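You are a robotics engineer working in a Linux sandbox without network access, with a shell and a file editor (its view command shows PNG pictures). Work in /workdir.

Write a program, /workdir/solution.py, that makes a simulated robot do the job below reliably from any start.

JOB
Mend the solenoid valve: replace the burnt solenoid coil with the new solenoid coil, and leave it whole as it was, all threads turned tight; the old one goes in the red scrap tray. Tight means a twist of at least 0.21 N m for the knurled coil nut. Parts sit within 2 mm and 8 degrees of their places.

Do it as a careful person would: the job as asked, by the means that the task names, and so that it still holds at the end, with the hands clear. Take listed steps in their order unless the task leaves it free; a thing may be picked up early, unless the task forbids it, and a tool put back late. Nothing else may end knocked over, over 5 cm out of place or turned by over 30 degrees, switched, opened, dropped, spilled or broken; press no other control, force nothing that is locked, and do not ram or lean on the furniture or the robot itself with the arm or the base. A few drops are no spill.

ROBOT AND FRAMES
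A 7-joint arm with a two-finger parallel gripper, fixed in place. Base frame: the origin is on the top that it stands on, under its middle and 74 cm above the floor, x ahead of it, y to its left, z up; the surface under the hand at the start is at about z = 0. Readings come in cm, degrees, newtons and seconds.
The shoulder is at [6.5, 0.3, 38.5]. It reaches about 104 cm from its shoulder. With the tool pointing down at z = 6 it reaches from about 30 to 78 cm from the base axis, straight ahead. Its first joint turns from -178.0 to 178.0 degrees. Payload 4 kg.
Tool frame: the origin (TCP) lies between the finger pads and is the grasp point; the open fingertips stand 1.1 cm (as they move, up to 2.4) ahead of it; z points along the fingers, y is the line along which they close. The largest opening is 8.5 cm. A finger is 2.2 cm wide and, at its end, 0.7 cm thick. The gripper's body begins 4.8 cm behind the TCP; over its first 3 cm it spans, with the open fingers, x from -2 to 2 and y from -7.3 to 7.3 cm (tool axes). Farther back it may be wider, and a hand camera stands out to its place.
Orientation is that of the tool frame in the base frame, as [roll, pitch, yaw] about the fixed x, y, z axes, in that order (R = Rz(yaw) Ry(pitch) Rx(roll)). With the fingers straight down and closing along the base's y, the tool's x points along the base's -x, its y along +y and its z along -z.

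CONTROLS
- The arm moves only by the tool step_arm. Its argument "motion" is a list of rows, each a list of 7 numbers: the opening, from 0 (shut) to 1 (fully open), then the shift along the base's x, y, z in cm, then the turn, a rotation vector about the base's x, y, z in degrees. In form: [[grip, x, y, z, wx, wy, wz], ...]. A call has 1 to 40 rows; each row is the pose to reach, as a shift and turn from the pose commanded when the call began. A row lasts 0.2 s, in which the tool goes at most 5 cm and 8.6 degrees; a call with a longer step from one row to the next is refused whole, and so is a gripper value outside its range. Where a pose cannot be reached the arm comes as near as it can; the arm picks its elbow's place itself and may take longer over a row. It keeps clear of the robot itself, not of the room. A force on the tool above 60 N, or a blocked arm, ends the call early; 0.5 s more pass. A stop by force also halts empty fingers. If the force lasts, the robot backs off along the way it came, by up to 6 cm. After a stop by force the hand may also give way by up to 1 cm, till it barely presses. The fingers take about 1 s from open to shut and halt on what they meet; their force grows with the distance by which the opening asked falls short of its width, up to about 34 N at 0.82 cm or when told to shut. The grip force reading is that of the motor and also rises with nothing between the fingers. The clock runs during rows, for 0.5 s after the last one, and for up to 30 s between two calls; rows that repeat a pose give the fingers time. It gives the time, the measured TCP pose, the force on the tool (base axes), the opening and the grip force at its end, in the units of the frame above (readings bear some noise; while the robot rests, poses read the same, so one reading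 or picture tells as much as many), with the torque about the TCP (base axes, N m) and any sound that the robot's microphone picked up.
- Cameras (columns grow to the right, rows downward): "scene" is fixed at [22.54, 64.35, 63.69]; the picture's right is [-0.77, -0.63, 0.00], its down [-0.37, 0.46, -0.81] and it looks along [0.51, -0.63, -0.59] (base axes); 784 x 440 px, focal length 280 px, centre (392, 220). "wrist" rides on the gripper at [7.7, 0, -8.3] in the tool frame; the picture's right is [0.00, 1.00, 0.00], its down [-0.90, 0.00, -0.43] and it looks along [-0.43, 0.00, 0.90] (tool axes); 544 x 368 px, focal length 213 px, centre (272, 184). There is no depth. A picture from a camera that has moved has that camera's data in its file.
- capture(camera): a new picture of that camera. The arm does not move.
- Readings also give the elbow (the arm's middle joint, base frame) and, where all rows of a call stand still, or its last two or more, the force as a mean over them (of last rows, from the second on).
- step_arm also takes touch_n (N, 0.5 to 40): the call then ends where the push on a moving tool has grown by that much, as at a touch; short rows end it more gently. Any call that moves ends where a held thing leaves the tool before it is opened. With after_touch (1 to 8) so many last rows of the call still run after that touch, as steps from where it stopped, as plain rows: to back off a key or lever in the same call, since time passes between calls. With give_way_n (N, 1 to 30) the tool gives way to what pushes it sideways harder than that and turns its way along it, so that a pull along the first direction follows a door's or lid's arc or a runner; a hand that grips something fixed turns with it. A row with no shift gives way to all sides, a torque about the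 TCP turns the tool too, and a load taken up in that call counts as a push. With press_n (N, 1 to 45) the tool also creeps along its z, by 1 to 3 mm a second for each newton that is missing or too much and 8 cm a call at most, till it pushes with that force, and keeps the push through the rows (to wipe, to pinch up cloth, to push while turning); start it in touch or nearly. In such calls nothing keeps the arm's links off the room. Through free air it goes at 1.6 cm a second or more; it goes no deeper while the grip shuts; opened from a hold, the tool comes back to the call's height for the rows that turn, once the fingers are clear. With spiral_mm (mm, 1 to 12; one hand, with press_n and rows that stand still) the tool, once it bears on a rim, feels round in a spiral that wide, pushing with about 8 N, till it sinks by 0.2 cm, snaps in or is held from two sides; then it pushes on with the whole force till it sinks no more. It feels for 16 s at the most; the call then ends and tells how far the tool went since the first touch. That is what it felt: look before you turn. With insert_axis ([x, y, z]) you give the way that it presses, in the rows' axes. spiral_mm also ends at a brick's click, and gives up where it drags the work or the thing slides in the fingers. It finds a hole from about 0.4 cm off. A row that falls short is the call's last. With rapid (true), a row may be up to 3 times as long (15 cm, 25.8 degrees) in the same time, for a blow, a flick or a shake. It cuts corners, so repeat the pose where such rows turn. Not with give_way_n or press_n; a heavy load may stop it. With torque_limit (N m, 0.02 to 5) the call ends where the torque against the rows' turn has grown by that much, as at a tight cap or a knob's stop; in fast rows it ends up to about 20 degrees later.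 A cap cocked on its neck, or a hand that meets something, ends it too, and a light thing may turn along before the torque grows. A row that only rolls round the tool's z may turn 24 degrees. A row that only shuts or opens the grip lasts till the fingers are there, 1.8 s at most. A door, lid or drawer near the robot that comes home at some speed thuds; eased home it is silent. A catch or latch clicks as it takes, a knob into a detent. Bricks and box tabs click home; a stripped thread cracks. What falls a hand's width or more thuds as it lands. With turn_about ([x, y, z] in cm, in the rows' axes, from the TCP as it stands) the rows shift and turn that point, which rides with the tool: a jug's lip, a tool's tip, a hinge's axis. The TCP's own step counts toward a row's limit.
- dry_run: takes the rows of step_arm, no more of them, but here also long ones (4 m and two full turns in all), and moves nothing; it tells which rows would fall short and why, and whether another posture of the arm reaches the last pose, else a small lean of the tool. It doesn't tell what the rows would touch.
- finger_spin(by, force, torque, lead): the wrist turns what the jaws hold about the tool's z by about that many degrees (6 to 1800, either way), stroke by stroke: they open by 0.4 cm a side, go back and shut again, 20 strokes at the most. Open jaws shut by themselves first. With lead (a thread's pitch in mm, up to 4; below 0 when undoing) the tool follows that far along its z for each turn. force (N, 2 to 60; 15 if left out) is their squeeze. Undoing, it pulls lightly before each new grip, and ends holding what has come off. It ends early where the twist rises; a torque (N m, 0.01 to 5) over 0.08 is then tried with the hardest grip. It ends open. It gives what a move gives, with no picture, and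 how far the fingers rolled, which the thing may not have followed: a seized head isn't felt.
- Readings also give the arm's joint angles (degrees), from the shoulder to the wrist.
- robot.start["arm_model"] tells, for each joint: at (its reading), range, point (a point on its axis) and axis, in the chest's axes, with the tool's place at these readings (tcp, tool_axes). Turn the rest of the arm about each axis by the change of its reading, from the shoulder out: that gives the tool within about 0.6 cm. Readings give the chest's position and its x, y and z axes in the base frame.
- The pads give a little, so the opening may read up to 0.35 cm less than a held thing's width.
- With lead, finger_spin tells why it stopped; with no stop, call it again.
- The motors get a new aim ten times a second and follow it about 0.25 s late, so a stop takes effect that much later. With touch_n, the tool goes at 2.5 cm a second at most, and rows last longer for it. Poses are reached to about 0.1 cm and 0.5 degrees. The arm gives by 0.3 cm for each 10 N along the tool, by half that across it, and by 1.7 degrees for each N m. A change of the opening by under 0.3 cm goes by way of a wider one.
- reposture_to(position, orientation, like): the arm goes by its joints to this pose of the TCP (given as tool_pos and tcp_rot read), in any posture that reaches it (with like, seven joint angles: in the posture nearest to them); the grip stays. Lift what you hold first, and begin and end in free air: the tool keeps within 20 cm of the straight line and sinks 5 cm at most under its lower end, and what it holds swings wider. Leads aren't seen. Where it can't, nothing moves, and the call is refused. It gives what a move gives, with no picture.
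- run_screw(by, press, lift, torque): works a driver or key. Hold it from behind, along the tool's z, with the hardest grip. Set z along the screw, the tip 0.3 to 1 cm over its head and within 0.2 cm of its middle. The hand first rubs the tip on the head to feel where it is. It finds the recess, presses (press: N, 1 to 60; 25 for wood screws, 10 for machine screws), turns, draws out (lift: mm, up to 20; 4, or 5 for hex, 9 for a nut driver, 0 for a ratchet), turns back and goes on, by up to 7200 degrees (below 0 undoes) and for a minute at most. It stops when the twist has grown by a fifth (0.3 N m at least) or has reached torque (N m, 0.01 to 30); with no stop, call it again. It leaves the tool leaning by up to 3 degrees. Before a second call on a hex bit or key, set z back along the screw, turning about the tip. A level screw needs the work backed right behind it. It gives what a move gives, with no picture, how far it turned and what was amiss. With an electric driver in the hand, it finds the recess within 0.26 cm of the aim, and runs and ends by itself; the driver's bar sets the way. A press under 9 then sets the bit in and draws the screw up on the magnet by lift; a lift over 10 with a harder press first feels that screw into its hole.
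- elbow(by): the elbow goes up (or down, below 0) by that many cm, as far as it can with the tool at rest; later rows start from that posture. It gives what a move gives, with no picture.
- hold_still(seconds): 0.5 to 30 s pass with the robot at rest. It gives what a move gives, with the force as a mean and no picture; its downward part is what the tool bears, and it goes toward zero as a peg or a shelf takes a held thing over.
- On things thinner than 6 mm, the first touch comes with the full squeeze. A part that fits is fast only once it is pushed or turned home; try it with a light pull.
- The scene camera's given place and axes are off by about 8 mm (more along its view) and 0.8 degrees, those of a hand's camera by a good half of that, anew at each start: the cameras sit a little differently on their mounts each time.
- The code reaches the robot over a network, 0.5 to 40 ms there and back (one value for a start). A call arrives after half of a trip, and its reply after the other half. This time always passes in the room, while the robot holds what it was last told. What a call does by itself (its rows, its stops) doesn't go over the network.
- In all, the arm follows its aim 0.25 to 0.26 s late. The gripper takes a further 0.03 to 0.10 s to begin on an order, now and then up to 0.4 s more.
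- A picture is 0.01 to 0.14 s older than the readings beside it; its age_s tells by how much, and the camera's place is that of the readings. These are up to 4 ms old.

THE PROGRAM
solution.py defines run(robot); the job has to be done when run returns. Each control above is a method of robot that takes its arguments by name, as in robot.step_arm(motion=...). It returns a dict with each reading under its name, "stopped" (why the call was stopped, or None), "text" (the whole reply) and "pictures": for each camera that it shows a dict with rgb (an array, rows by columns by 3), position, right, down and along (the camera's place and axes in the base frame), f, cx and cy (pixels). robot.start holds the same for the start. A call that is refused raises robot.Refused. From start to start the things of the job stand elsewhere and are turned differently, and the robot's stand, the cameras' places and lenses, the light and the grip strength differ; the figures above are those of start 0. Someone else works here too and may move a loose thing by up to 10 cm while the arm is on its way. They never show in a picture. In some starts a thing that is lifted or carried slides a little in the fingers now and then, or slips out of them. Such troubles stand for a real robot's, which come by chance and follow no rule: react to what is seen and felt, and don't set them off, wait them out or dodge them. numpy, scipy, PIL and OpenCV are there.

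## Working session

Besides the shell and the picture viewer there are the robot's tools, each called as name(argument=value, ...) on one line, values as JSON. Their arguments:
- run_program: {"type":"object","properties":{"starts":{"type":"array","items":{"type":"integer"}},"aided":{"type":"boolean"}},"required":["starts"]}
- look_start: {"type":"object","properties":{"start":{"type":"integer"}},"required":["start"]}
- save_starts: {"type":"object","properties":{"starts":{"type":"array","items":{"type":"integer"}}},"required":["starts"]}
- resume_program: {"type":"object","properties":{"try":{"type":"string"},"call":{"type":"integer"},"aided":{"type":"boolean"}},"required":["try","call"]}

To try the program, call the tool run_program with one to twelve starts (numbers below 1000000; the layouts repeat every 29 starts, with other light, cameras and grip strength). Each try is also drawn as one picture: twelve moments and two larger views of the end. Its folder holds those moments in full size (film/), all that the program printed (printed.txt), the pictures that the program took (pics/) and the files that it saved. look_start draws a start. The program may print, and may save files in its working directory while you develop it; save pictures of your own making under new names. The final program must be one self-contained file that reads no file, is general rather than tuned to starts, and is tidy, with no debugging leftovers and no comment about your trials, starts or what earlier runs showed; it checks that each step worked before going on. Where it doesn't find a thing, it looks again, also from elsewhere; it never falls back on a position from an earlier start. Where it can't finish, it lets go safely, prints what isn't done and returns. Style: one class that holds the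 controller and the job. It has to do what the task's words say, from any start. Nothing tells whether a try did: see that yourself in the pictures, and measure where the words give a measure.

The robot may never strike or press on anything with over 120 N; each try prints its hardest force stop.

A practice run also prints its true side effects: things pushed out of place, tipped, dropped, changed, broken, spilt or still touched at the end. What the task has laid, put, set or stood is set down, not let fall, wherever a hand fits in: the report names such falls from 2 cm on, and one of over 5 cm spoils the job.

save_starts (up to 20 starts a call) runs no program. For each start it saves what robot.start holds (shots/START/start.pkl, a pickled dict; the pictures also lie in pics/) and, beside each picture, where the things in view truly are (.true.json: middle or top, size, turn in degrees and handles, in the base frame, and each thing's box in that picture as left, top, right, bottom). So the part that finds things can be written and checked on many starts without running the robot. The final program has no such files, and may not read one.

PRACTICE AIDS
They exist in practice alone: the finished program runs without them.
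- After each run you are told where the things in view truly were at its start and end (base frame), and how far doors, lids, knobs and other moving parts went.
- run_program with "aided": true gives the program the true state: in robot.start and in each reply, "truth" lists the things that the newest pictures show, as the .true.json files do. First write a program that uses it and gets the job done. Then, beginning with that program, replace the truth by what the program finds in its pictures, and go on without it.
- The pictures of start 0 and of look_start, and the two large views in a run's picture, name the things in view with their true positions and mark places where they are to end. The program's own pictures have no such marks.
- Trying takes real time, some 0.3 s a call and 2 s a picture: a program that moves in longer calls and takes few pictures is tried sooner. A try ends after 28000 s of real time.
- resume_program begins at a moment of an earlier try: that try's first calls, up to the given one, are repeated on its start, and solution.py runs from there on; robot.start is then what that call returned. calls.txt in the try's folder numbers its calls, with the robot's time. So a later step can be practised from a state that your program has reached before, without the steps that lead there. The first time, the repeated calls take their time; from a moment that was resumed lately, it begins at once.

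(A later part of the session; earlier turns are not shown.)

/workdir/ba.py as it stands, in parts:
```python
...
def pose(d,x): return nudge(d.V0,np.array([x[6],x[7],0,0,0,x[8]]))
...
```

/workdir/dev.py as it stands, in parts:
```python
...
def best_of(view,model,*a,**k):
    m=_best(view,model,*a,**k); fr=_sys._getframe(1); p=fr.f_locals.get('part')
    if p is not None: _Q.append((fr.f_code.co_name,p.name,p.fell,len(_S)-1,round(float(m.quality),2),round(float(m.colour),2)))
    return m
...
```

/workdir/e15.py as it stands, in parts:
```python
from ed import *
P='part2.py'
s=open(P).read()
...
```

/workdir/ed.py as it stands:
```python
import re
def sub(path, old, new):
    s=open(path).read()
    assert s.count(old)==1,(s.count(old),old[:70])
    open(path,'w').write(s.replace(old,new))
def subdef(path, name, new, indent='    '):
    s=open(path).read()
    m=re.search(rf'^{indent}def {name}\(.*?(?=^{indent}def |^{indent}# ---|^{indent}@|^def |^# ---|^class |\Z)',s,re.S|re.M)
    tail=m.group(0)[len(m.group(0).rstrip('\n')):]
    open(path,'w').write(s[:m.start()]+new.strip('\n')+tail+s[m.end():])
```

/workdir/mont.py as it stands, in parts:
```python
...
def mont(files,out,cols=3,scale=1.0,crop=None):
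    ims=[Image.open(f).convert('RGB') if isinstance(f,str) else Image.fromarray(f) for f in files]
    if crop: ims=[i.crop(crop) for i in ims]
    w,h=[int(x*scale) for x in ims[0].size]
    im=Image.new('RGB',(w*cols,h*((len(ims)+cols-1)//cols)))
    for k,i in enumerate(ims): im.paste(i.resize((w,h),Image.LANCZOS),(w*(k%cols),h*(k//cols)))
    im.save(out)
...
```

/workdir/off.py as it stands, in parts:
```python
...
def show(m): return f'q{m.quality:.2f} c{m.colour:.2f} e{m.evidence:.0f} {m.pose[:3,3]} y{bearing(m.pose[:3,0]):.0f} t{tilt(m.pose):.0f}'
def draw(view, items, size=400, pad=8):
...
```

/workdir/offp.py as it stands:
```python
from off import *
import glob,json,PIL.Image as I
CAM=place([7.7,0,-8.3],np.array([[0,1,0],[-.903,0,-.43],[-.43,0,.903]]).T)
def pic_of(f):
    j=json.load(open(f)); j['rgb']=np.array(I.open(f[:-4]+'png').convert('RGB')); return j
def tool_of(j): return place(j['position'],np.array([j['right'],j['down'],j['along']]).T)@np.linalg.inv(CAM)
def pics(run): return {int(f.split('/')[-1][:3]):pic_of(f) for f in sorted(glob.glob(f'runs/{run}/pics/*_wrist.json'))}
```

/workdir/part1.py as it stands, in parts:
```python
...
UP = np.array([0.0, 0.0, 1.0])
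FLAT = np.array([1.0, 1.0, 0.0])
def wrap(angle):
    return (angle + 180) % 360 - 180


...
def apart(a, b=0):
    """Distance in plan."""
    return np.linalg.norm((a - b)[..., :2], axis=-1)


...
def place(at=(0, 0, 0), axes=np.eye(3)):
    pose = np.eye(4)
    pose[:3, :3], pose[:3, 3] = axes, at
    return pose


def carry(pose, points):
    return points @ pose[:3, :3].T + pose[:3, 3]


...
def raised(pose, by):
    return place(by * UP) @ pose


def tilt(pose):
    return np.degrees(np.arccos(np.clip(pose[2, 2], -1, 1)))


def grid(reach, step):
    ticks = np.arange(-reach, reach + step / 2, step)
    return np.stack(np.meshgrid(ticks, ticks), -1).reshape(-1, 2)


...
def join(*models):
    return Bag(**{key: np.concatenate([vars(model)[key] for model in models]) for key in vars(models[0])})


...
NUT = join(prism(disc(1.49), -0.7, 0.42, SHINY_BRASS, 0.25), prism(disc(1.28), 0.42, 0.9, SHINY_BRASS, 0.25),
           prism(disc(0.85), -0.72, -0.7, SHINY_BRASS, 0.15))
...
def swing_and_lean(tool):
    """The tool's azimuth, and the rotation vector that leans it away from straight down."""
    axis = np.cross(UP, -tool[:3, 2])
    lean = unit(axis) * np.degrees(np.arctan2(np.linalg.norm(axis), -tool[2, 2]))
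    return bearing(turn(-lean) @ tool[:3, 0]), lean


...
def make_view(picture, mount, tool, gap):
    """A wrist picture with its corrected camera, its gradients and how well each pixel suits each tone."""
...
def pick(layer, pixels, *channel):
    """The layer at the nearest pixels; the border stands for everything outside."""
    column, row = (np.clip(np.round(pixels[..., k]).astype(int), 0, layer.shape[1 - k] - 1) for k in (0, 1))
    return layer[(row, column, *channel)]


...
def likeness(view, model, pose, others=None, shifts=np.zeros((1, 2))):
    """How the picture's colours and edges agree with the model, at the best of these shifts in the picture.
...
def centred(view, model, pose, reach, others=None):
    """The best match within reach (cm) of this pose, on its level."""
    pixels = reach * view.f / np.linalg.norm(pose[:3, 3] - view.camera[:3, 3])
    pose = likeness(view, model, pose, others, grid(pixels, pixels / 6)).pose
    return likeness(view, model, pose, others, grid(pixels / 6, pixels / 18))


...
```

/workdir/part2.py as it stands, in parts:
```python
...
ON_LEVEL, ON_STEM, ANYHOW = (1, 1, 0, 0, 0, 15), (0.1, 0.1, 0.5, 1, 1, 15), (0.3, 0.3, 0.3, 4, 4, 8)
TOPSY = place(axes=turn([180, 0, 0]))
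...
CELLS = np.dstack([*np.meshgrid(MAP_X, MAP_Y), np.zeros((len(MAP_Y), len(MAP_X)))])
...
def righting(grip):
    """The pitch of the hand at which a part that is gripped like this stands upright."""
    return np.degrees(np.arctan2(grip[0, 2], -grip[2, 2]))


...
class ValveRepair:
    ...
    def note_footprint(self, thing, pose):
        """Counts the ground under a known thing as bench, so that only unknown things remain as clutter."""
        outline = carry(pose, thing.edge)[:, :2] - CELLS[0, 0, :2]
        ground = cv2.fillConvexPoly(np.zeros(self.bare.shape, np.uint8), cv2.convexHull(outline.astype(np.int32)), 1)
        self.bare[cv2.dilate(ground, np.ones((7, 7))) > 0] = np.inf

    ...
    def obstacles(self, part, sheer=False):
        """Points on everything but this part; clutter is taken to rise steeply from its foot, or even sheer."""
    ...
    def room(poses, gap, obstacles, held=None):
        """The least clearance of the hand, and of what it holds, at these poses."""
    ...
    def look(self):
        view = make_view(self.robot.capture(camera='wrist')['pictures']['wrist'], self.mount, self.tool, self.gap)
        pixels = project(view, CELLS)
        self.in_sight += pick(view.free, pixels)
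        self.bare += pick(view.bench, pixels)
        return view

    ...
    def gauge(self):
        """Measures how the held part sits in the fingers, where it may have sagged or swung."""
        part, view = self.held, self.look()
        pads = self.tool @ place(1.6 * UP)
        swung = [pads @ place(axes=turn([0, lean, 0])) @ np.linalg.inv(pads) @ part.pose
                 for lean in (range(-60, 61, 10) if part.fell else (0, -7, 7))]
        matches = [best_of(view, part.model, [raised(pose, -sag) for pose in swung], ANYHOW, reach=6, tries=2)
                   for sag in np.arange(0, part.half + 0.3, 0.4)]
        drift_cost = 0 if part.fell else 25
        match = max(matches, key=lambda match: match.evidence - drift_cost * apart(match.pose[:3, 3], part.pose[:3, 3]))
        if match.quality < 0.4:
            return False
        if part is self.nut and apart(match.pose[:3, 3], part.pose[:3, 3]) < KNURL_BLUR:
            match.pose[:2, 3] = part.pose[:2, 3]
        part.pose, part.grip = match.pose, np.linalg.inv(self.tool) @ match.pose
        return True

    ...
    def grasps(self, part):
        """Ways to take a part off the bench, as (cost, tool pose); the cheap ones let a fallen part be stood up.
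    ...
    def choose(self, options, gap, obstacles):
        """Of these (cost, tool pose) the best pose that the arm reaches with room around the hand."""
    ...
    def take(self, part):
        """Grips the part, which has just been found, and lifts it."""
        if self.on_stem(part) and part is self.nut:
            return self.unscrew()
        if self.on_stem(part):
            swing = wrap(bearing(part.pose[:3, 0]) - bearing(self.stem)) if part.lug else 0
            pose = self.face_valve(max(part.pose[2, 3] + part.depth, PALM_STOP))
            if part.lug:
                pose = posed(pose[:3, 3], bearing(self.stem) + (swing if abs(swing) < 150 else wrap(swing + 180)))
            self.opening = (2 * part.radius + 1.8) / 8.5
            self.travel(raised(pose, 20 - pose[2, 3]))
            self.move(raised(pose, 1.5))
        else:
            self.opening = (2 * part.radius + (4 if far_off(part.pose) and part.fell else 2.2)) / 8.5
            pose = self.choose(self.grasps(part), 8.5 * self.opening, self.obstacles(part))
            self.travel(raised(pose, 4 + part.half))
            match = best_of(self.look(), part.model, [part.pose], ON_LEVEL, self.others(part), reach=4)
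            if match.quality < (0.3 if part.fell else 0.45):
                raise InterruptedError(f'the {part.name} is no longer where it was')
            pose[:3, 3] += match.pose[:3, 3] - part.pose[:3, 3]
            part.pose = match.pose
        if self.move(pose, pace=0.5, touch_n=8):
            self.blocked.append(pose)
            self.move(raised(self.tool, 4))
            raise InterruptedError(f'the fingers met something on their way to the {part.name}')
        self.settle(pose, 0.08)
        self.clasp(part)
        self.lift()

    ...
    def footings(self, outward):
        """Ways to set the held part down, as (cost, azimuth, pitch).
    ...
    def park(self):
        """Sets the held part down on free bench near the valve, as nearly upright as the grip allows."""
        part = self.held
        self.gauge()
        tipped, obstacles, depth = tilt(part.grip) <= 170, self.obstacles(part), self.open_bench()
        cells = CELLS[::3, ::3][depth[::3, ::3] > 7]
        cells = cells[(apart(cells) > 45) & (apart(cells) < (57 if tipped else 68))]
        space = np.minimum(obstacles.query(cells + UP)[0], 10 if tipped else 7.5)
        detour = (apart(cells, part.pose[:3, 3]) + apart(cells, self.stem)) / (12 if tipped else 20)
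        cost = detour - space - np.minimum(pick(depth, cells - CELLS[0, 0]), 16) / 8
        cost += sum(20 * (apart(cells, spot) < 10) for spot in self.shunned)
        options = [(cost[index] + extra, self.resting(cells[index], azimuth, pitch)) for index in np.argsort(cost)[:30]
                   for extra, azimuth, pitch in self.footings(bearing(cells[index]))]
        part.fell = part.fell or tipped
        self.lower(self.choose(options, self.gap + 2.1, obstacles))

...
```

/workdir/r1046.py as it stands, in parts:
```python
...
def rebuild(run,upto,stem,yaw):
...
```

View /workdir/pv1.png

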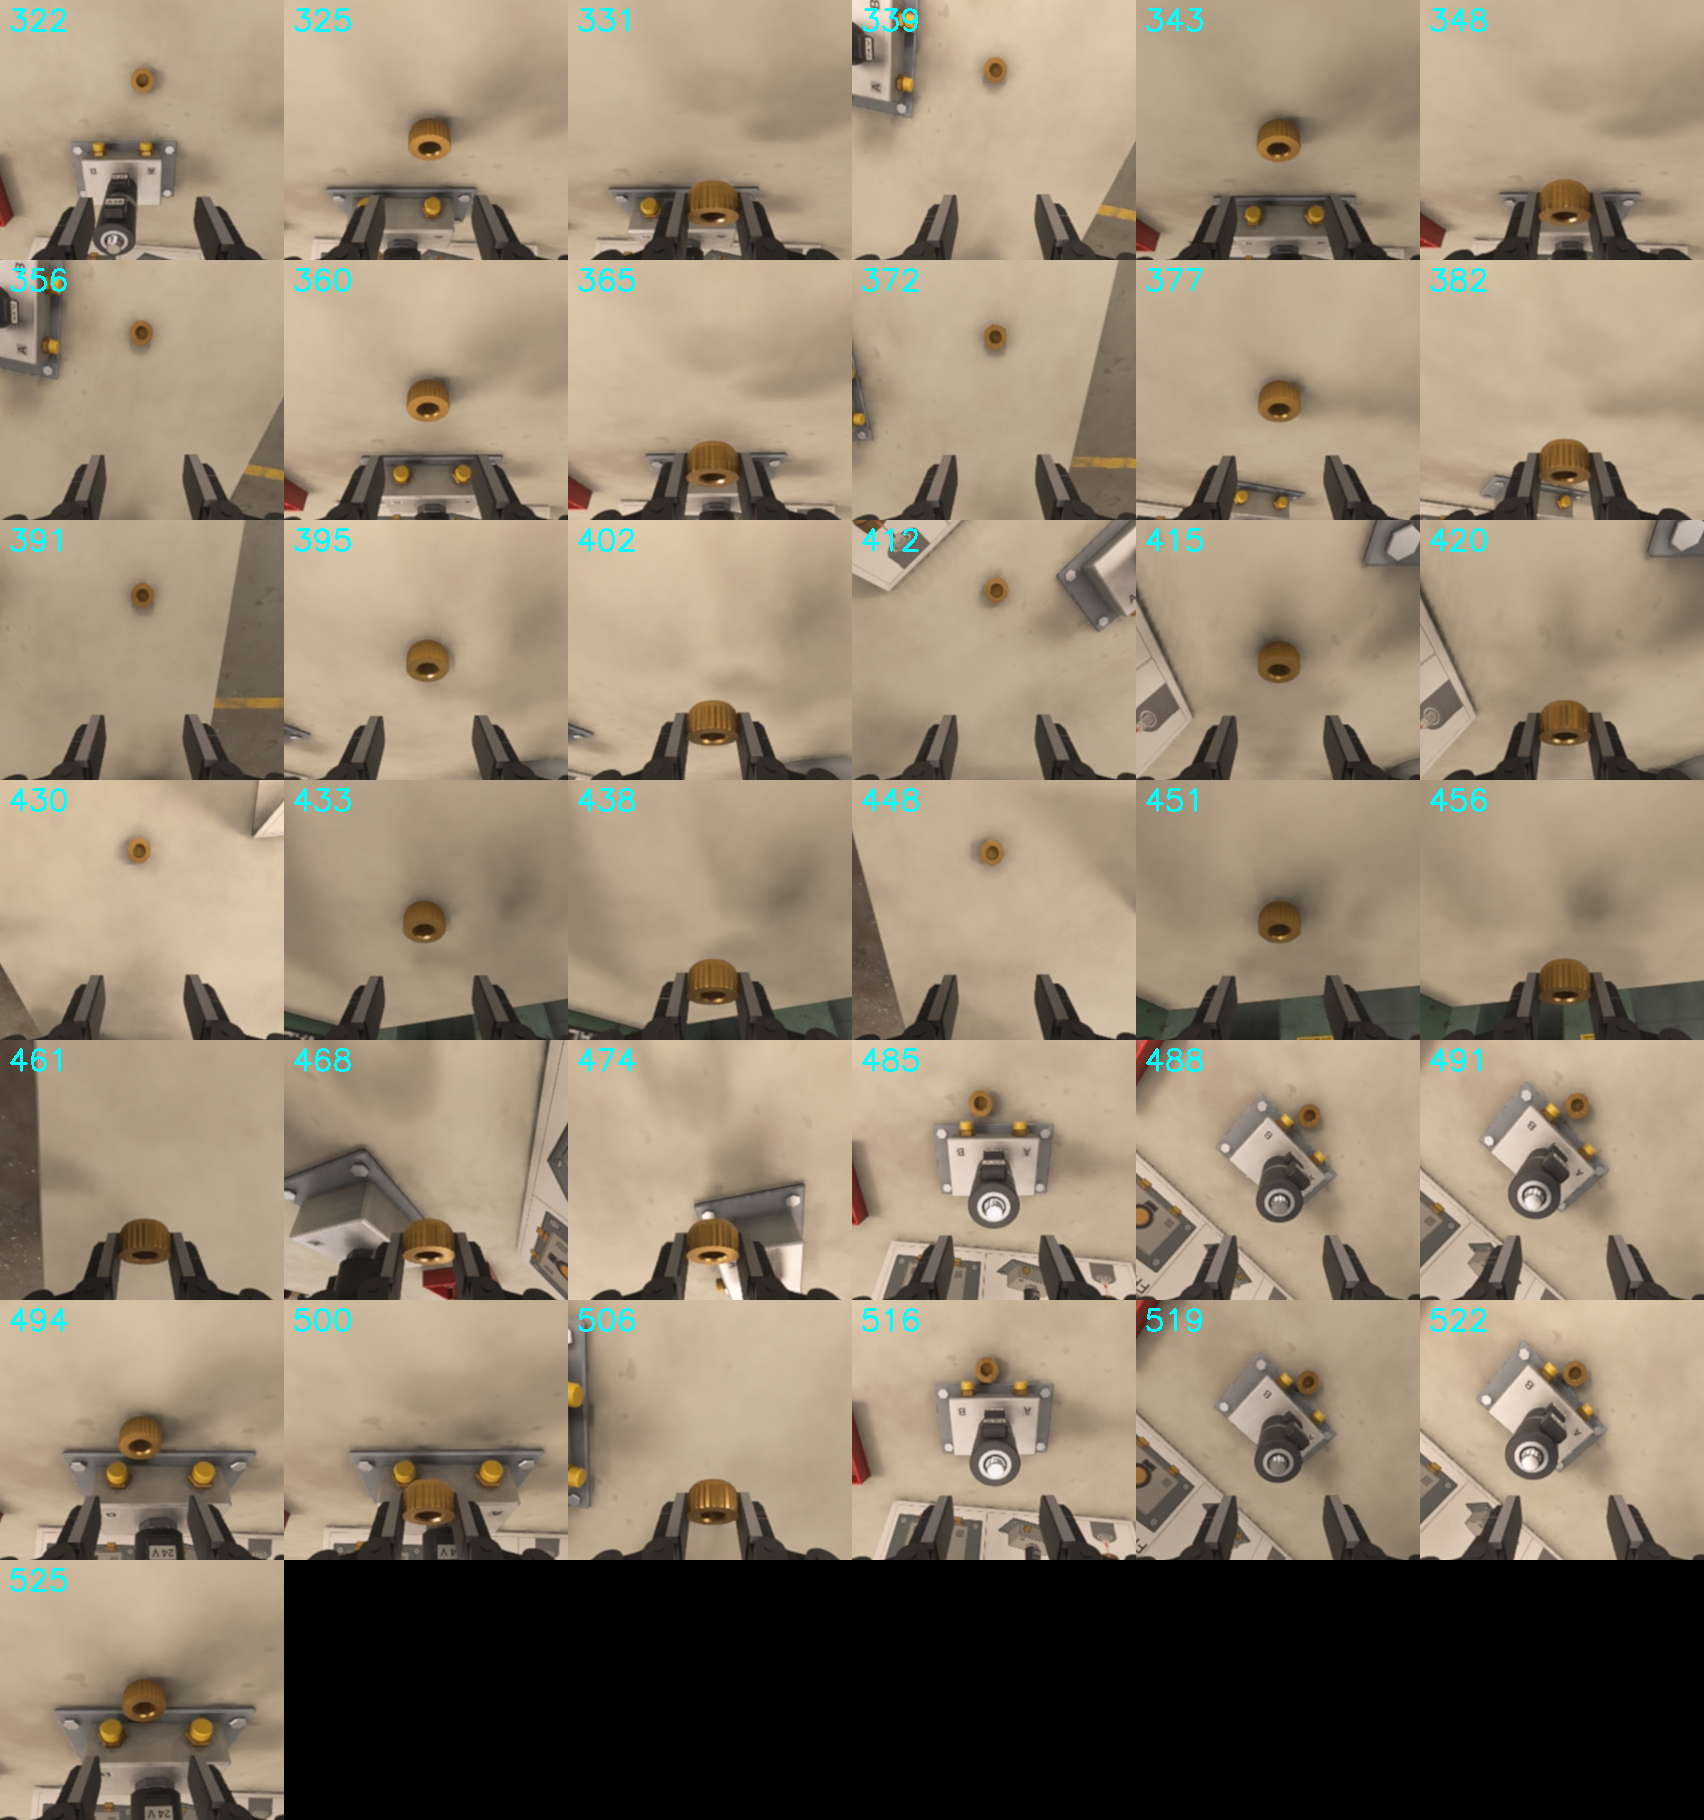

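```bash
cd /workdir; cat > r1048.py <<'E'
from offp import *
from r1046 import rebuild
P=pics('058_start1048')
job,V=rebuild('058_start1048',60,[52.3,-15.6,0],-135)
job.new.pose=raised(job.valve,7.65); job.spacer.pose=raised(job.valve,10.25); job.upper.pose=raised(job.valve,12.85)
nut=job.nut; nut.fell=True; ims=[]
for a,b in ((325,331),(343,348),(360,365),(377,382),(395,402),(415,420),(433,438),(451,456),(494,500)):
    ta,tb=tool_of(P[a]),tool_of(P[b])
    va=make_view(P[a],job.mount,ta,5.2); vb=make_view(P[b],job.mount,tb,3.0)
    guess=place(carry(ta,np.array([0,0,1.5]))*FLAT+0.85*UP)@TOPSY
    m=best_of(va,NUT,[centred(va,NUT,guess,2).pose],ON_LEVEL,reach=4)
    nut.pose=raised(m.pose,5.0); nut.grip=np.linalg.inv(tb)@nut.pose; nut.grip[1,3]=0; nut.pose=tb@nut.grip
    job.held=nut; job.reading={'tcp_rot':Rotation.from_matrix(tb[:3,:3]).as_euler('xyz',degrees=True),'tool_pos':tb[:3,3],'finger_gap':3.0}
    job.look=lambda: vb
    before=nut.pose.copy(); l=likeness(vb,NUT,before,None,grid(6,1)); f=best_of(vb,NUT,[before],ANYHOW,reach=6)
    ok=job.gauge(); g=likeness(vb,NUT,nut.pose)
    print(b,show(m),'| kept',show(f),'| gauge',ok,show(g),f'right {righting(nut.grip):.0f}',[(round(c,1),round(p)) for c,_,p in sorted(job.footings(0))[:2]])
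    ims+=[draw(vb,[(NUT,f.pose)],260),draw(vb,[(NUT,nut.pose)],260)]
mont(ims,'pv1.png',6,1.0)
E
python3 r1048.py
```

```text
331 q0.86 c0.77 e59 [ 40.87 -23.01   0.85] y-5 t180 | kept q0.51 c0.73 e24 [ 40.66 -23.34   6.02] y-4 t175 | gauge True q0.62 c0.69 e33 [ 41.34 -22.34   5.42] y-26 t123 right -153 [(0.0, 0), (1.0, 0)]
348 q0.86 c0.78 e60 [ 42.2  -26.63   0.85] y-6 t180 | kept q0.56 c0.76 e30 [ 41.9  -26.96   6.18] y-7 t178 | gauge True q0.56 c0.76 e30 [ 41.9  -26.96   6.18] y-7 t178 right 148 [(np.float64(6.8), 60), (np.float64(6.8), 60)]
365 q0.86 c0.80 e58 [ 42.04 -26.63   0.85] y-6 t180 | kept q0.59 c0.74 e33 [ 41.84 -26.9    6.19] y-6 t179 | gauge True q0.58 c0.74 e33 [ 41.84 -26.9    6.19] y-6 t179 right 149 [(np.float64(6.7), 60), (np.float64(6.7), 60)]
382 q0.84 c0.79 e57 [ 41.26 -38.35   0.85] y-4 t180 | kept q0.56 c0.74 e30 [ 41.02 -38.77   6.14] y-7 t179 | gauge True q0.59 c0.63 e32 [ 41.15 -38.32   5.82] y-8 t125 right -155 [(0.0, 0), (1.0, 0)]
402 q0.81 c0.82 e53 [ 32.38 -32.41   0.85] y-4 t180 | kept q0.55 c0.74 e29 [ 32.46 -32.89   6.06] y-5 t178 | gauge True q0.49 c0.65 e24 [ 32.33 -32.42   5.61] y-3 t167 right 163 [(np.float64(9.2), 60), (np.float64(9.2), 60)]
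420 q0.79 c0.78 e51 [48.3   1.05  0.85] y-4 t180 | kept q0.51 c0.80 e22 [48.31  0.97  6.01] y-4 t175 | gauge True q0.63 c0.78 e32 [47.09  1.96  5.12] y18 t121 right -151 [(0.0, 0), (1.0, 0)]
438 q0.86 c0.91 e56 [38.89 26.05  0.85] y3 t180 | kept q0.56 c0.79 e29 [39.   25.5   6.11] y4 t178 | gauge True q0.57 c0.65 e30 [38.86 26.04  5.74] y8 t124 right -154 [(0.0, 0), (1.0, 0)]
456 q0.78 c0.80 e50 [38.5  37.9   0.85] y-3 t180 | kept q0.50 c0.79 e21 [38.61 37.67  5.97] y-4 t175 | gauge True q0.52 c0.63 e26 [38.49 37.9   5.74] y9 t125 right -156 [(0.0, 0), (1.0, 0)]
500 q0.78 c0.82 e50 [ 48.28 -21.79   0.85] y-1 t180 | kept q0.57 c0.76 e30 [ 48.   -22.13   6.13] y-1 t178 | gauge True q0.55 c0.70 e27 [ 48.66 -21.6    5.61] y-22 t122 right -152 [(0.0, 0), (1.0, 0)]
```

View /workdir/pv1.png

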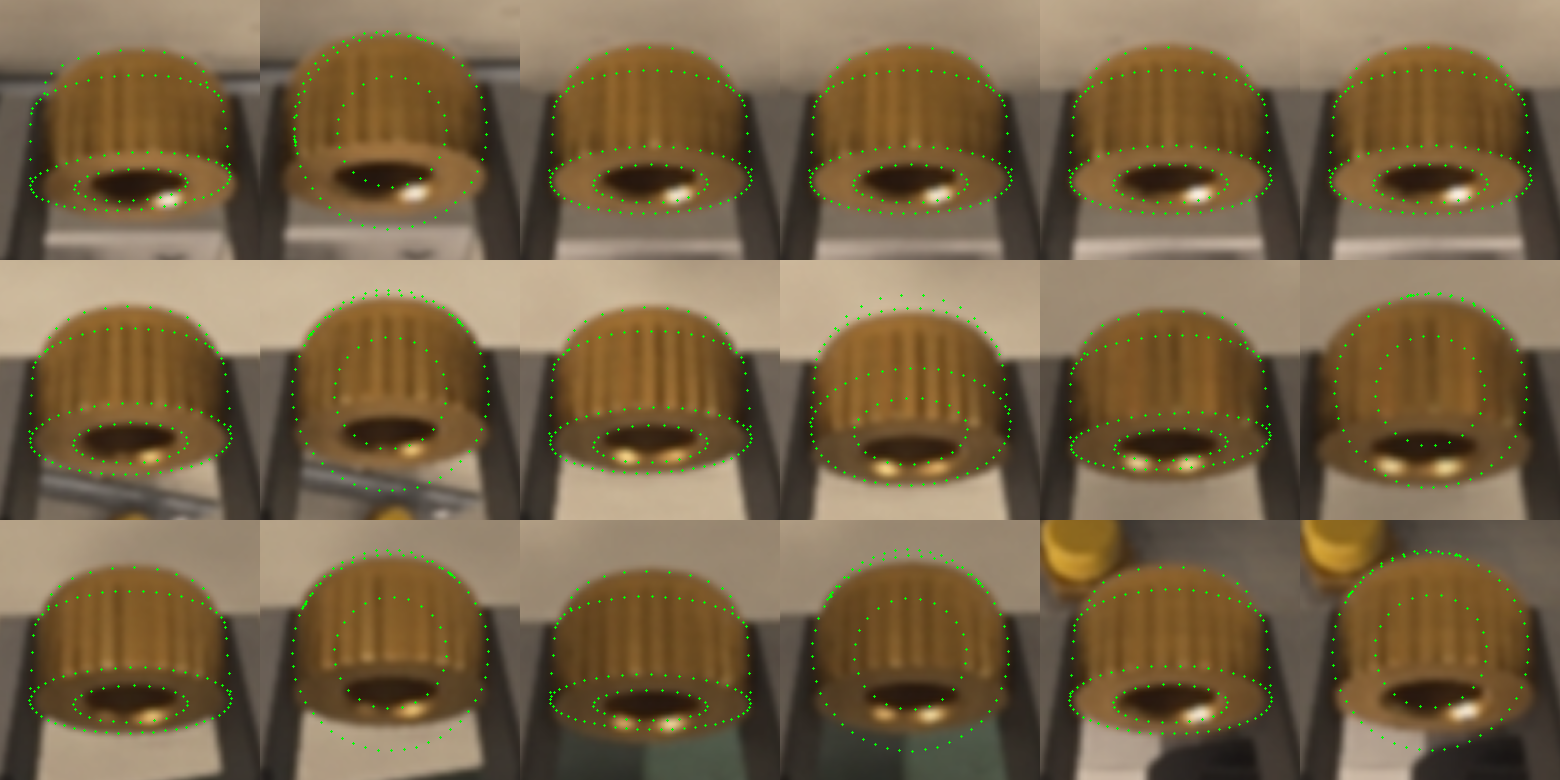

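```bash
cd /workdir; for f in runs/04[5-9]*/log.txt runs/05[45]*/log.txt; do if grep -q 'find(coil nut).*t1[78][0-9]$' $f; then echo "== $f"; awk '/screw_on/{f=1} f' $f | grep -E 'find\(coil nut|gauge|lower\(|DROP' | sed -e 's/  */ /g' -e 's/ F\[.*//' -e 's/ gap.*//' | cut -c1-130 | head -14; fi; done | head -150
```

```text
== runs/045_start125/log.txt
 503.0 find(coil nut) -> [11.31 46.26 0.85]y0t180
 516.6 gauge() -> True [10.93 46.23 6.09]y6t178 grip [0.7 0.05 1.45]y174t32
 516.6 lower([ 7.85 47.07 2.31]y-41t128) -> !!InterruptedError('the coil nut slipped out of the fingers') [10.87 46.11 14.65]y-180
 522.8 find(coil nut) -> [10.53 40.52 0.85]y0t0
 541.4 gauge() -> True [10.57 40.46 5.7 ]y-3t1 grip [ 0. -0. 1.96]y-177t179
 549.0 gauge() -> True [25.98 52.08 18.07]y-6t1 grip [ 0. -0. 1.88]y179t179
== runs/045_start126/log.txt
== runs/045_start127/log.txt
 536.7 find(coil nut) -> [50.24 28.91 0.85]y0t180
 551.1 gauge() -> True [50.49 28.65 6.2 ]y-13t179 grip [ 0.67 -0.03 1.48]y-37t31
 551.1 lower([53.23 29.42 2.13]y-63t120) -> [53.19 29.49 8.06]y-63t120
 562.9 find(coil nut) -> [55.76 25.14 0.85]y0t180
 579.0 gauge() -> True [56.01 25. 6.07]y-5t178 grip [ 0.6 -0.05 1.48]y-45t32
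 579.0 lower([56.03 23.25 2.13]y-54t120) -> !!InterruptedError('the coil nut slipped out of the fingers') [56.18 23.21 9.24]y-54t1
 588.3 find(coil nut) -> [59.88 18.21 0.85]y0t180
 614.2 gauge() -> True [60.06 18.41 5.97]y1t178 grip [0.54 0.03 1.56]y102t32
 614.2 lower([56.07 23.33 2.13]y-54t120) -> [56.09 23.28 8.2 ]y-54t120
 628.4 find(coil nut) -> [57.49 22.21 1.5 ]y124t90
 682.2 gauge() -> True [57.18 22.57 5.4 ]y124t79 grip [-0.66 0.04 2.16]y-180t131
 682.2 lower([54.16 23.81 2.65]y100t131) -> [54.04 23.84 8.44]y100t131
 704.5 find(coil nut) -> [54.03 24.48 0.85]y0t0
 724.2 gauge() -> True [53.96 24.46 5.75]y4t1 grip [-0. -0. 1.92]y-49t179
== runs/045_start128/log.txt
 429.9 find(coil nut) -> [43.67 37.6 0.85]y0t180
 443.1 gauge() -> True [42.55 37.54 5.21]y-13t123 grip [-0.06 -0.01 2.87]y8t27
 443.1 lower([51.05 34.03 4.25]y34t180) -> [50.98 34.03 9.1 ]y34t180
 454.4 find(coil nut) -> [51.81 34.44 0.85]y0t180
 473.3 gauge() -> True [51.64 34.74 6.1 ]y-5t178 grip [ 0.57 -0.06 1.45]y121t32
 473.3 lower([51.55 32.56 2.13]y109t120) -> [51.56 32.53 8.14]y109t120
 485.2 find(coil nut) -> [50.6 34.24 1.5 ]y109t90
 512.0 gauge() -> True [50.68 34.18 6. ]y-71t81 grip [-0.38 -0. 1.44]y-180t129
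 512.0 lower([51.28 33.17 2.33]y109t129) -> [51.17 33.26 8.41]y108t129
 522.1 find(coil nut) -> [51.02 34.18 0.85]y0t0
 540.0 gauge() -> True [51.04 34.14 5.56]y3t1 grip [-0.04 -0. 1.94]y-4t179
 549.5 gauge() -> True [33.97 38.04 18.03]y161t2 grip [-0.04 -0. 1.88]y-3t178
== runs/045_start131/log.txt
 435.9 find(coil nut) -> [39.09 48.88 0.85]y0t180
 451.9 gauge() -> True [38.41 50.34 4.98]y13t126 grip [-0.45 -0.15 3.36]y-63t24
 451.9 lower([45.44 40.19 4.69]y42t180) -> [45.36 40.1 9.17]y42t180
 465.8 find(coil nut) -> [45.79 40.45 0.85]y0t180
 481.4 gauge() -> True [46.09 40.52 6.17]y6t178 grip [ 0.67 -0.03 1.44]y-7t31
 481.4 lower([46.07 38.84 2.13]y132t120) -> [46.02 38.92 8.12]y132t120
 503.4 find(coil nut) -> [44.56 40.25 1.5 ]y130t90
 530.0 gauge() -> True [44.67 40.08 5.77]y125t91 grip [-0.29 0. 1.41]y-179t104
 530.0 lower([45.72 39.2 2.13]y132t120) -> [45.72 39.22 8.15]y132t120
 548.6 find(coil nut) -> [45.16 39.93 0.85]y0t0
 567.2 gauge() -> True [45.05 40.02 5.83]y-4t0 grip [-0.02 0. 1.86]y4t180
 577.2 gauge() -> True [28.9 53.01 18.05]y169t0 grip [-0.02 0. 1.86]y3t180
== runs/045_start132/log.txt
 461.5 find(coil nut) -> [42.71 9.73 0.85]y0t180
 475.3 gauge() -> True [42.47 10.8 5.13]y12t121 grip [-0.12 -0.02 3.05]y-83t29
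 475.3 lower([45.13 3.99 4.45]y5t180) -> [45.07 3.91 9.11]y5t180
 488.0 find(coil nut) -> [46.34 4.04 0.85]y0t180
 504.7 gauge() -> True [45.92 5.34 5.09]y7t122 grip [-0.27 0.06 3.2 ]y-78t28
 504.7 lower([45.26 4.08 4.59]y5t180) -> [45.12 4.15 9.25]y5t180
 517.8 find(coil nut) -> [46.06 4.14 0.85]y0t180
 534.5 gauge() -> True [46. 4.2 5.88]y4t175 grip [ 0.35 -0. 1.83]y-80t35
 534.5 lower([53.88 5.66 2.35]y-86t128) -> [54.09 5.47 8.32]y-86t128
 546.2 find(coil nut) -> [54.18 4.16 1.5 ]y92t90
 574.1 gauge() -> True [54.22 5.47 4.83]y87t55 grip [-0.99 -0.09 3.09]y-177t155
 574.1 lower([54.16 3.92 4.23]y4t165) -> [54.22 3.94 9.15]y4t165
 587.9 find(coil nut) -> [53.54 3.88 0.85]y0t0
 605.4 gauge() -> True [53.6 3.9 5.83]y-4t0 grip [-0.07 0. 1.89]y-87t179
== runs/048_start126/log.txt
 561.2 find(coil nut) -> [48.96 25.95 0.85]y0t180
 576.5 gauge() -> True [49.47 25.68 5.55]y25t117 grip [0.21 0.16 2.46]y90t93
 576.5 lower([44.74 31.01 3.97]y35t180) -> [44.7 31.12 9.24]y35t180
 589.2 find(coil nut) -> [45.87 31.84 0.85]y0t180
 606.2 gauge() -> True [45.99 31.75 5.89]y-3t174 grip [0.37 0. 1.87]y132t36
 606.2 lower([43.79 32.03 2.58]y-40t135) -> [43.71 31.98 8.56]y-41t135
 626.4 find(coil nut) -> [44.85 31.33 1.5 ]y-47t90
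 653.4 gauge() -> True [44.78 31.25 6. ]y128t46 grip [-0.09 0. 0.98]y-175t134
 653.4 lower([44.52 31.41 2.44]y-40t135) -> [44.33 31.51 8.38]y-41t135
 669.8 find(coil nut) -> [43.83 31.7 0.85]y0t0
 689.8 gauge() -> True [43.97 31.73 5.84]y11t1 grip [-0.03 0. 1.85]y124t179
 697.1 gauge() -> True [55.06 18.33 18.01]y6t0 grip [-0.03 0. 1.79]y122t179
== runs/048_start130/log.txt
 549.8 find(coil nut) -> [30.91 48.61 0.85]y0t180
 563.2 gauge() -> True [31.25 48.5 6.04]y8t179 grip [ 0.68 -0.05 1.5 ]y-9t31
 563.2 lower([37.07 47.75 2.13]y129t120) -> [37.1 47.56 8.22]y129t120
 585.1 find(coil nut) -> [35.37 49.05 1.5 ]y129t90
 612.0 gauge() -> True [35.95 48.35 5.35]y131t92 grip [-0.91 -0.04 2.47]y-180t118
 612.0 lower([37.09 47.71 2.78]y129t120) -> [37.23 47.58 8.18]y129t120
 631.9 find(coil nut) -> [36.41 48.45 0.85]y0t0
 651.4 gauge() -> True [36.4 48.36 5.81]y-4t0 grip [-0.02 0. 1.95]y4t179
 661.6 gauge() -> True [18.92 53.07 17.94]y180t0 grip [-0.02 0. 1.91]y1t180
== runs/048_start133/log.txt
 491.7 find(coil nut) -> [37.74 51.14 0.85]y0t180
 505.3 gauge() -> True [38.19 51.03 6.06]y-4t178 grip [ 0.79 -0.03 1.34]y-13t31
 505.3 lower([46.06 38.86 2.13]y132t120) -> [46.06 38.78 8.19]y132t120
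 527.2 find(coil nut) -> [45.01 40.56 1.5 ]y133t90
 555.0 gauge() -> True [45.2 40.53 5.76]y54t90 grip [-0.26 0. 1.37]y176t105
 555.0 lower([45.7 39.21 2.13]y132t120) -> [45.66 39.23 8.15]y131t120
 574.2 find(coil nut) -> [45.15 40.01 0.85]y0t0
 592.7 gauge() -> True [45.06 39.98 5.82]y-8t1 grip [-0.04 0. 1.84]y8t179
 603.2 find(coil nut) -> [38.02 49.72 0.85]y0t180
 627.0 gauge() -> True [38.47 49.47 6.28]y-5t178 grip [ 0.71 -0.06 1.29]y-29t32
 627.0 lower([45.71 38.71 2.13]y117t120) -> [45.66 38.72 8.17]y117t120
 640.9 find(coil nut) -> [44.81 40.46 1.5 ]y117t90
 667.8 gauge() -> True [44.8 40.73 5.92]y-63t77 grip [-0.1 0.05 1.38]y180t133
 667.8 lower([45.37 39.14 2.41]y117t133) -> [45.38 39.12 8.61]y117t133
== runs/048_start135/log.txt
 453.6 find(coil nut) -> [40.78 39.03 0.85]y0t180
 467.3 gauge() -> True [41.1 39.08 6.14]y6t178 grip [0.71 0.02 1.4 ]y-7t32
 467.3 lower([43.02 35.81 2.13]y131t120) -> [43.05 35.9 8.06]y132t120
 481.0 find(coil nut) -> [41.57 37.23 1.5 ]y132t90
 507.8 gauge() -> True [41.77 37.12 5.7 ]y144t91 grip [-0.29 -0. 1.43]y179t104
 507.8 lower([42.73 36.18 2.13]y131t120) -> [42.7 36.16 8.04]y132t120
 519.0 find(coil nut) -> [42.12 36.81 0.85]y0t0
 537.3 gauge() -> True [42.1 36.8 5.78]y2t1 grip [-0.02 0. 1.86]y-2t179
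 547.2 gauge() -> True [28.99 52.93 18.01]y173t2 grip [-0.02 0. 1.81]y-1t178
== runs/048_start137/log.txt
 529.8 find(coil nut) -> [47.07 43.79 0.85]y0t180
 546.4 gauge() -> True [46.83 44.03 6.16]y6t179 grip [ 0.78 -0.02 1.39]y111t31
 546.4 lower([48.63 35.53 2.13]y113t120) -> [48.68 35.6 8.06]y112t120
 558.1 find(coil nut) -> [47.36 37.14 1.5 ]y113t90
 586.1 gauge() -> True [47.57 37.01 5.77]y-116t90 grip [-0.22 0. 1.27]y-178t105
 586.1 lower([48.38 36.08 2.13]y113t120) -> !!InterruptedError('the coil nut slipped out of the fingers') [48.31 36.03 6.9 ]y113t1
 594.1 find(coil nut) -> [47.64 39.18 0.85]y0t180
 620.0 gauge() -> False [47.5 39.42 5.75]y-2t180 grip [0.37 0. 1.93]y-88t30
 620.0 lower([48.72 35.28 2.13]y113t120) -> !!InterruptedError('the coil nut slipped out of the fingers') [47.48 38.77 7.58]y-90t1
 624.6 find(coil nut) -> [47.4 39.23 0.85]y0t180
 643.8 gauge() -> True [47.26 38.85 6.05]y6t179 grip [0.69 0.03 1.45]y-95t31
 643.8 lower([48.59 35.51 2.13]y113t120) -> !!InterruptedError('the coil nut slipped out of the fingers') [48.14 36.89 7.6 ]y26t13
 652.3 find(coil nut) -> [54.78 48.36 0.85]y0t0
 672.5 gauge() -> True [54.87 48.57 5.8 ]y-16t0 grip [-0.05 0. 1.9 ]y16t179
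== runs/048_start139/log.txt
 471.4 find(coil nut) -> [37.45 34.92 0.85]y0t180
 485.8 gauge() -> True [37.86 34.87 6.17]y-4t178 grip [0.56 0.08 1.5 ]y4t31
 485.8 lower([42.99 35.76 2.13]y131t120) -> [43.24 35.53 8.07]y132t120
 499.6 find(coil nut) -> [41.99 36.99 1.5 ]y-47t90
 527.5 gauge() -> True [41.83 37.14 5.81]y86t91 grip [-0.3 0. 1.35]y178t104
 527.5 lower([42.67 36.23 2.13]y131t120) -> [42.74 36.24 8.14]y132t120
 538.7 find(coil nut) -> [42.24 36.82 0.85]y0t0
 557.4 gauge() -> True [42.18 36.82 5.57]y-4t1 grip [0.01 0. 1.95]y4t179
 567.5 gauge() -> True [29.13 52.91 18.04]y169t2 grip [0.01 0. 1.85]y3t178
== runs/055_start188/log.txt
 528.1 find(coil nut) -> [30.01 48.69 0.85]y0t180
 542.8 gauge() -> True [30.43 48.69 6.09]y-8t178 grip [0.72 0.03 1.42]y10t32
 542.8 lower([36.19 41.99 2.31]y141t128) -> [36.22 42. 8.3 ]y141t128
 562.6 find(coil nut) -> [34.84 42.97 1.5 ]y141t90
 589.3 gauge() -> True [34.95 42.82 5.76]y-142t91 grip [-0.27 -0. 1.31]y-173t104
 589.3 lower([35.67 42.46 2.31]y141t128) -> [35.59 42.4 8.15]y141t128
 607.1 find(coil nut) -> [34.97 42.91 0.85]y0t0
 626.8 gauge() -> True [34.79 42.86 5.64]y6t0 grip [ 0.02 -0. 1.93]y-6t180
 637.0 gauge() -> True [19.09 52.91 18.13]y-175t0 grip [ 0.02 -0. 1.82]y-5t180
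== runs/055_start189/log.txt
 616.1 find(coil nut) -> [41.42 46.34 0.85]y0t180
 633.2 gauge() -> True [41.27 46.28 5.94]y-6t178 grip [0.32 0. 1.83]y-72t32
```

```bash
cd /workdir; cp part1.py part1_v9.py; cp part2.py part2_v9.py; python3 - <<'E'
from ed import *
sub('part2.py','''        """Measures how the held part sits in the fingers, where it may have sagged or swung."""
        part, view = self.held, self.look()
        pads = self.tool @ place(1.6 * UP)
''','''        """Measures how the held part sits in the fingers: any may have sagged, and a fallen coil may have swung."""
        part, view = self.held, self.look()
        pads, swings = self.tool @ place(1.6 * UP), part.fell and part.lug
''')
sub('part2.py',"(range(-60, 61, 10) if part.fell else (0, -7, 7))","(range(-60, 61, 10) if swings else (0, -7, 7))")
sub('part2.py',"drift_cost = 0 if part.fell else 25","drift_cost = 0 if swings else 25")
sub('part2.py','''        cost = detour - space - np.minimum(pick(depth, cells - CELLS[0, 0]), 16) / 8
        cost += sum(20 * (apart(cells, spot) < 10) for spot in self.shunned)
''','''        cost = detour - space + 30 * (space < 5) - np.minimum(pick(depth, cells - CELLS[0, 0]), 16) / 8
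        cost += sum(6 * (apart(cells, spot) < 10) for spot in self.shunned)
''')
sub('part2.py','''            pose = self.choose(self.grasps(part), 8.5 * self.opening, self.obstacles(part))
''','''            options = [(cost + 2 * abs(aside), place(aside * np.cross(UP, pose[:3, 1])) @ pose)
                       for cost, pose in self.grasps(part) for aside in ((0, -0.6, 0.6) if part.fell else (0,))]
            pose = self.choose(options, 8.5 * self.opening, self.obstacles(part))
''')
E
python3 r1048.py | cut -d'|' -f3; cat > r1048b.py <<'E'
from offp import *
from r1046 import rebuild
import time
job,V=rebuild('058_start1048',60,[52.3,-15.6,0],-135)
job.new.pose=raised(job.valve,7.65); job.spacer.pose=raised(job.valve,10.25); job.upper.pose=raised(job.valve,12.85)
nut=job.nut; nut.fell=True
for y in (0,0.92,2,3.3,5):
  for flip in (np.eye(4),TOPSY):
    nut.pose=place(carry(job.valve,np.array([6.55,y,0.85])))@flip; job.note_footprint(NUT,nut.pose); ob=job.obstacles(nut); out=[]
    for A in ((0,),(0,-.6,.6)):
        t=time.time(); options=[(cost + 2 * abs(aside), place(aside * np.cross(UP, pose[:3, 1])) @ pose) for cost, pose in job.grasps(nut) for aside in A]
        p=job.choose(options,5.2,ob)
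        out.append(f'{carry(np.linalg.inv(job.valve),p[:3,3])} az{wrap(swing_and_lean(p)[0]+135):.0f} pitch{np.degrees(np.arcsin(p[2,0])):.0f} room {job.room([raised(p,r) for r in (0,2,5,9)],5.2,ob):.2f} fine {job.room([raised(p,r) for r in np.arange(0,5,.3)],5.2,ob):.2f} {time.time()-t:.1f}s')
    print(y,int(tilt(nut.pose)),' | '.join(out))
E
python3 r1048b.py
```

```text
 gauge True q0.53 c0.79 e24 [ 40.84 -22.98   5.84] y-3 t175 right 145 [(np.float64(6.9), 52), (np.float64(7.3), 52)]
 gauge True q0.53 c0.80 e24 [ 42.23 -26.66   5.92] y-7 t175 right 145 [(np.float64(6.8), 52), (np.float64(7.2), 52)]
 gauge True q0.59 c0.75 e33 [ 41.85 -26.89   6.18] y-7 t179 right 149 [(np.float64(6.7), 60), (np.float64(6.7), 60)]
 gauge True q0.58 c0.79 e30 [ 41.1  -38.66   6.01] y-3 t174 right 145 [(np.float64(6.9), 52), (np.float64(7.2), 52)]
 gauge True q0.54 c0.74 e28 [ 32.41 -32.77   6.01] y-3 t178 right 148 [(np.float64(6.8), 60), (np.float64(6.8), 60)]
 gauge True q0.43 c0.59 e19 [48.28  1.03  5.8 ] y-3 t167 right 164 [(np.float64(9.2), 60), (np.float64(9.2), 60)]
 gauge True q0.57 c0.79 e30 [38.98 25.58  6.07] y4 t178 right 148 [(np.float64(6.9), 60), (np.float64(6.9), 60)]
 gauge True q0.52 c0.81 e22 [38.49 37.9   5.89] y-5 t175 right 144 [(np.float64(6.8), 52), (np.float64(7.1), 52)]
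 gauge True q0.57 c0.76 e30 [ 48.   -22.13   6.13] y-1 t178 right 148 [(np.float64(6.8), 60), (np.float64(6.8), 60)]
0 0 [7.16 0.35 2.88] az-150 pitch36 room -0.16 fine -0.31 0.1s | [6.94 0.46 2.65] az-130 pitch0 room -0.36 fine -0.40 0.2s
0 180 [7.15 0.   2.69] az-0 pitch-30 room -0.04 fine -0.16 0.1s | [7.75 0.   2.69] az-0 pitch-30 room 0.49 fine 0.44 0.1s
0.92 0 [6.74 0.76 2.83] az140 pitch12 room -0.08 fine -0.10 0.1s | [7.1  0.27 2.83] az130 pitch12 room 0.02 fine -0.03 0.2s
0.92 180 [7.15 0.92 2.69] az-0 pitch-30 room -0.03 fine -0.14 0.1s | [7.75 0.92 2.69] az-0 pitch-30 room 0.50 fine 0.45 0.1s
2 0 [7.26 2.   2.88] az180 pitch36 room 0.63 fine 0.61 0.1s | [7.07 1.7  2.65] az150 pitch0 room 0.05 fine 0.05 0.1s
2 180 [7.15 2.   2.69] az-0 pitch-30 room 0.76 fine 0.61 0.1s | [7.15 2.   2.69] az-0 pitch-30 room 0.76 fine 0.61 0.1s
3.3 0 [6.55 3.3  2.65] az160 pitch0 room 0.04 fine 0.02 0.0s | [6.55 3.3  2.65] az160 pitch0 room 0.04 fine 0.02 0.1s
3.3 180 [7.15 3.3  2.69] az-0 pitch-30 room 0.92 fine 0.92 0.1s | [7.15 3.3  2.69] az-0 pitch-30 room 0.92 fine 0.92 0.1s
5 0 [6.55 5.   2.65] az-10 pitch0 room 0.00 fine -0.02 0.0s | [6.55 5.   2.65] az-10 pitch0 room 0.00 fine -0.02 0.1s
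5 180 [7.13 5.16 2.69] az15 pitch-30 room 0.59 fine 0.59 0.1s | [7.13 5.16 2.69] az15 pitch-30 room 0.59 fine 0.59 0.1s
```

```bash
cd /workdir && ls && md5sum solution.py final_v9.py && wc -l part1.py part2.py dev.py final_v9.py && diff part2.py part2_v9.py; diff part1.py part1_v9.py
```

```text
ba.py
ba2.py
bench1046.png
cache
cl.py
col.py
crop.py
dev.py
ds.py
ds2.py
e1.py
e10.py
e11.py
e12.py
e13.py
e14.py
e15.py
e2.py
e3.py
e4.py
e5.py
e6.py
e7.py
e8.py
e9.py
ed.py
fault.py
fault2.py
fault3.py
fault4.py
fault5.py
fault6.py
fault7.py
final.py
final_v5.py
final_v6.py
final_v8.py
final_v9.py
fix.pkl
fm.py
fp.py
fp1.png
fp2.py
fp3.py
job1046.pkl
kin.py
lg.sh
lib0.py
mont.py
off.py
offp.py
par.pkl
par.py
par2.py
part1.py
part1_v1.py
part1_v2.py
part1_v3.py
part1_v4.py
part1_v5.py
part1_v6.py
part1_v7.py
part1_v8.py
part1_v9.py
part2.py
part2_v1.py
part2_v2.py
part2_v3.py
part2_v4.py
part2_v5.py
part2_v6.py
part2_v7.py
part2_v8.py
part2_v9.py
pics
probe.py
pv.py
pv1.png
pv2.png
pv2.py
r1037.py
r1046.py
r1048.py
r1048b.py
r_nut.pkl
r_other.pkl
runs
shots
slides.py
slipstat.py
solution.py
start0
t1.py
t10.py
t11.py
t12.py
t13.py
t14.py
t15.py
t16.py
t17.py
t18.py
t19.py
t2.py
t20.py
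t21.py
t22.py
t23.py
t24.py
t25.py
t26.py
t27.py
t28.py
t29.py
t3.py
t30.py
t31.py
t32.py
t33.py
t34.py
t35.py
t36.py
t37.py
t38.py
t39.py
t4.py
t40.py
t41.py
t42.py
t43.py
t44.py
t45.py
t5.py
t6.py
t7.py
t8.py
t9.py
v
vis.py
vis0.py
db9ef32984ef7b00242daf9e2bb12732  solution.py
db9ef32984ef7b00242daf9e2bb12732  final_v9.py
   410 part1.py
   854 part2.py
    54 dev.py
  1262 final_v9.py
  2580 total
510c510
<         """Measures how the held part sits in the fingers: any may have sagged, and a fallen coil may have swung."""
---
>         """Measures how the held part sits in the fingers, where it may have sagged or swung."""
512c512
<         pads, swings = self.tool @ place(1.6 * UP), part.fell and part.lug
---
>         pads = self.tool @ place(1.6 * UP)
514c514
<                  for lean in (range(-60, 61, 10) if swings else (0, -7, 7))]
---
>                  for lean in (range(-60, 61, 10) if part.fell else (0, -7, 7))]
517c517
<         drift_cost = 0 if swings else 25
---
>         drift_cost = 0 if part.fell else 25
597,599c597
<             options = [(cost + 2 * abs(aside), place(aside * np.cross(UP, pose[:3, 1])) @ pose)
<                        for cost, pose in self.grasps(part) for aside in ((0, -0.6, 0.6) if part.fell else (0,))]
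<             pose = self.choose(options, 8.5 * self.opening, self.obstacles(part))
---
>             pose = self.choose(self.grasps(part), 8.5 * self.opening, self.obstacles(part))
677,678c675,676
<         cost = detour - space + 30 * (space < 5) - np.minimum(pick(depth, cells - CELLS[0, 0]), 16) / 8
<         cost += sum(6 * (apart(cells, spot) < 10) for spot in self.shunned)
---
>         cost = detour - space - np.minimum(pick(depth, cells - CELLS[0, 0]), 16) / 8
>         cost += sum(20 * (apart(cells, spot) < 10) for spot in self.shunned)
```

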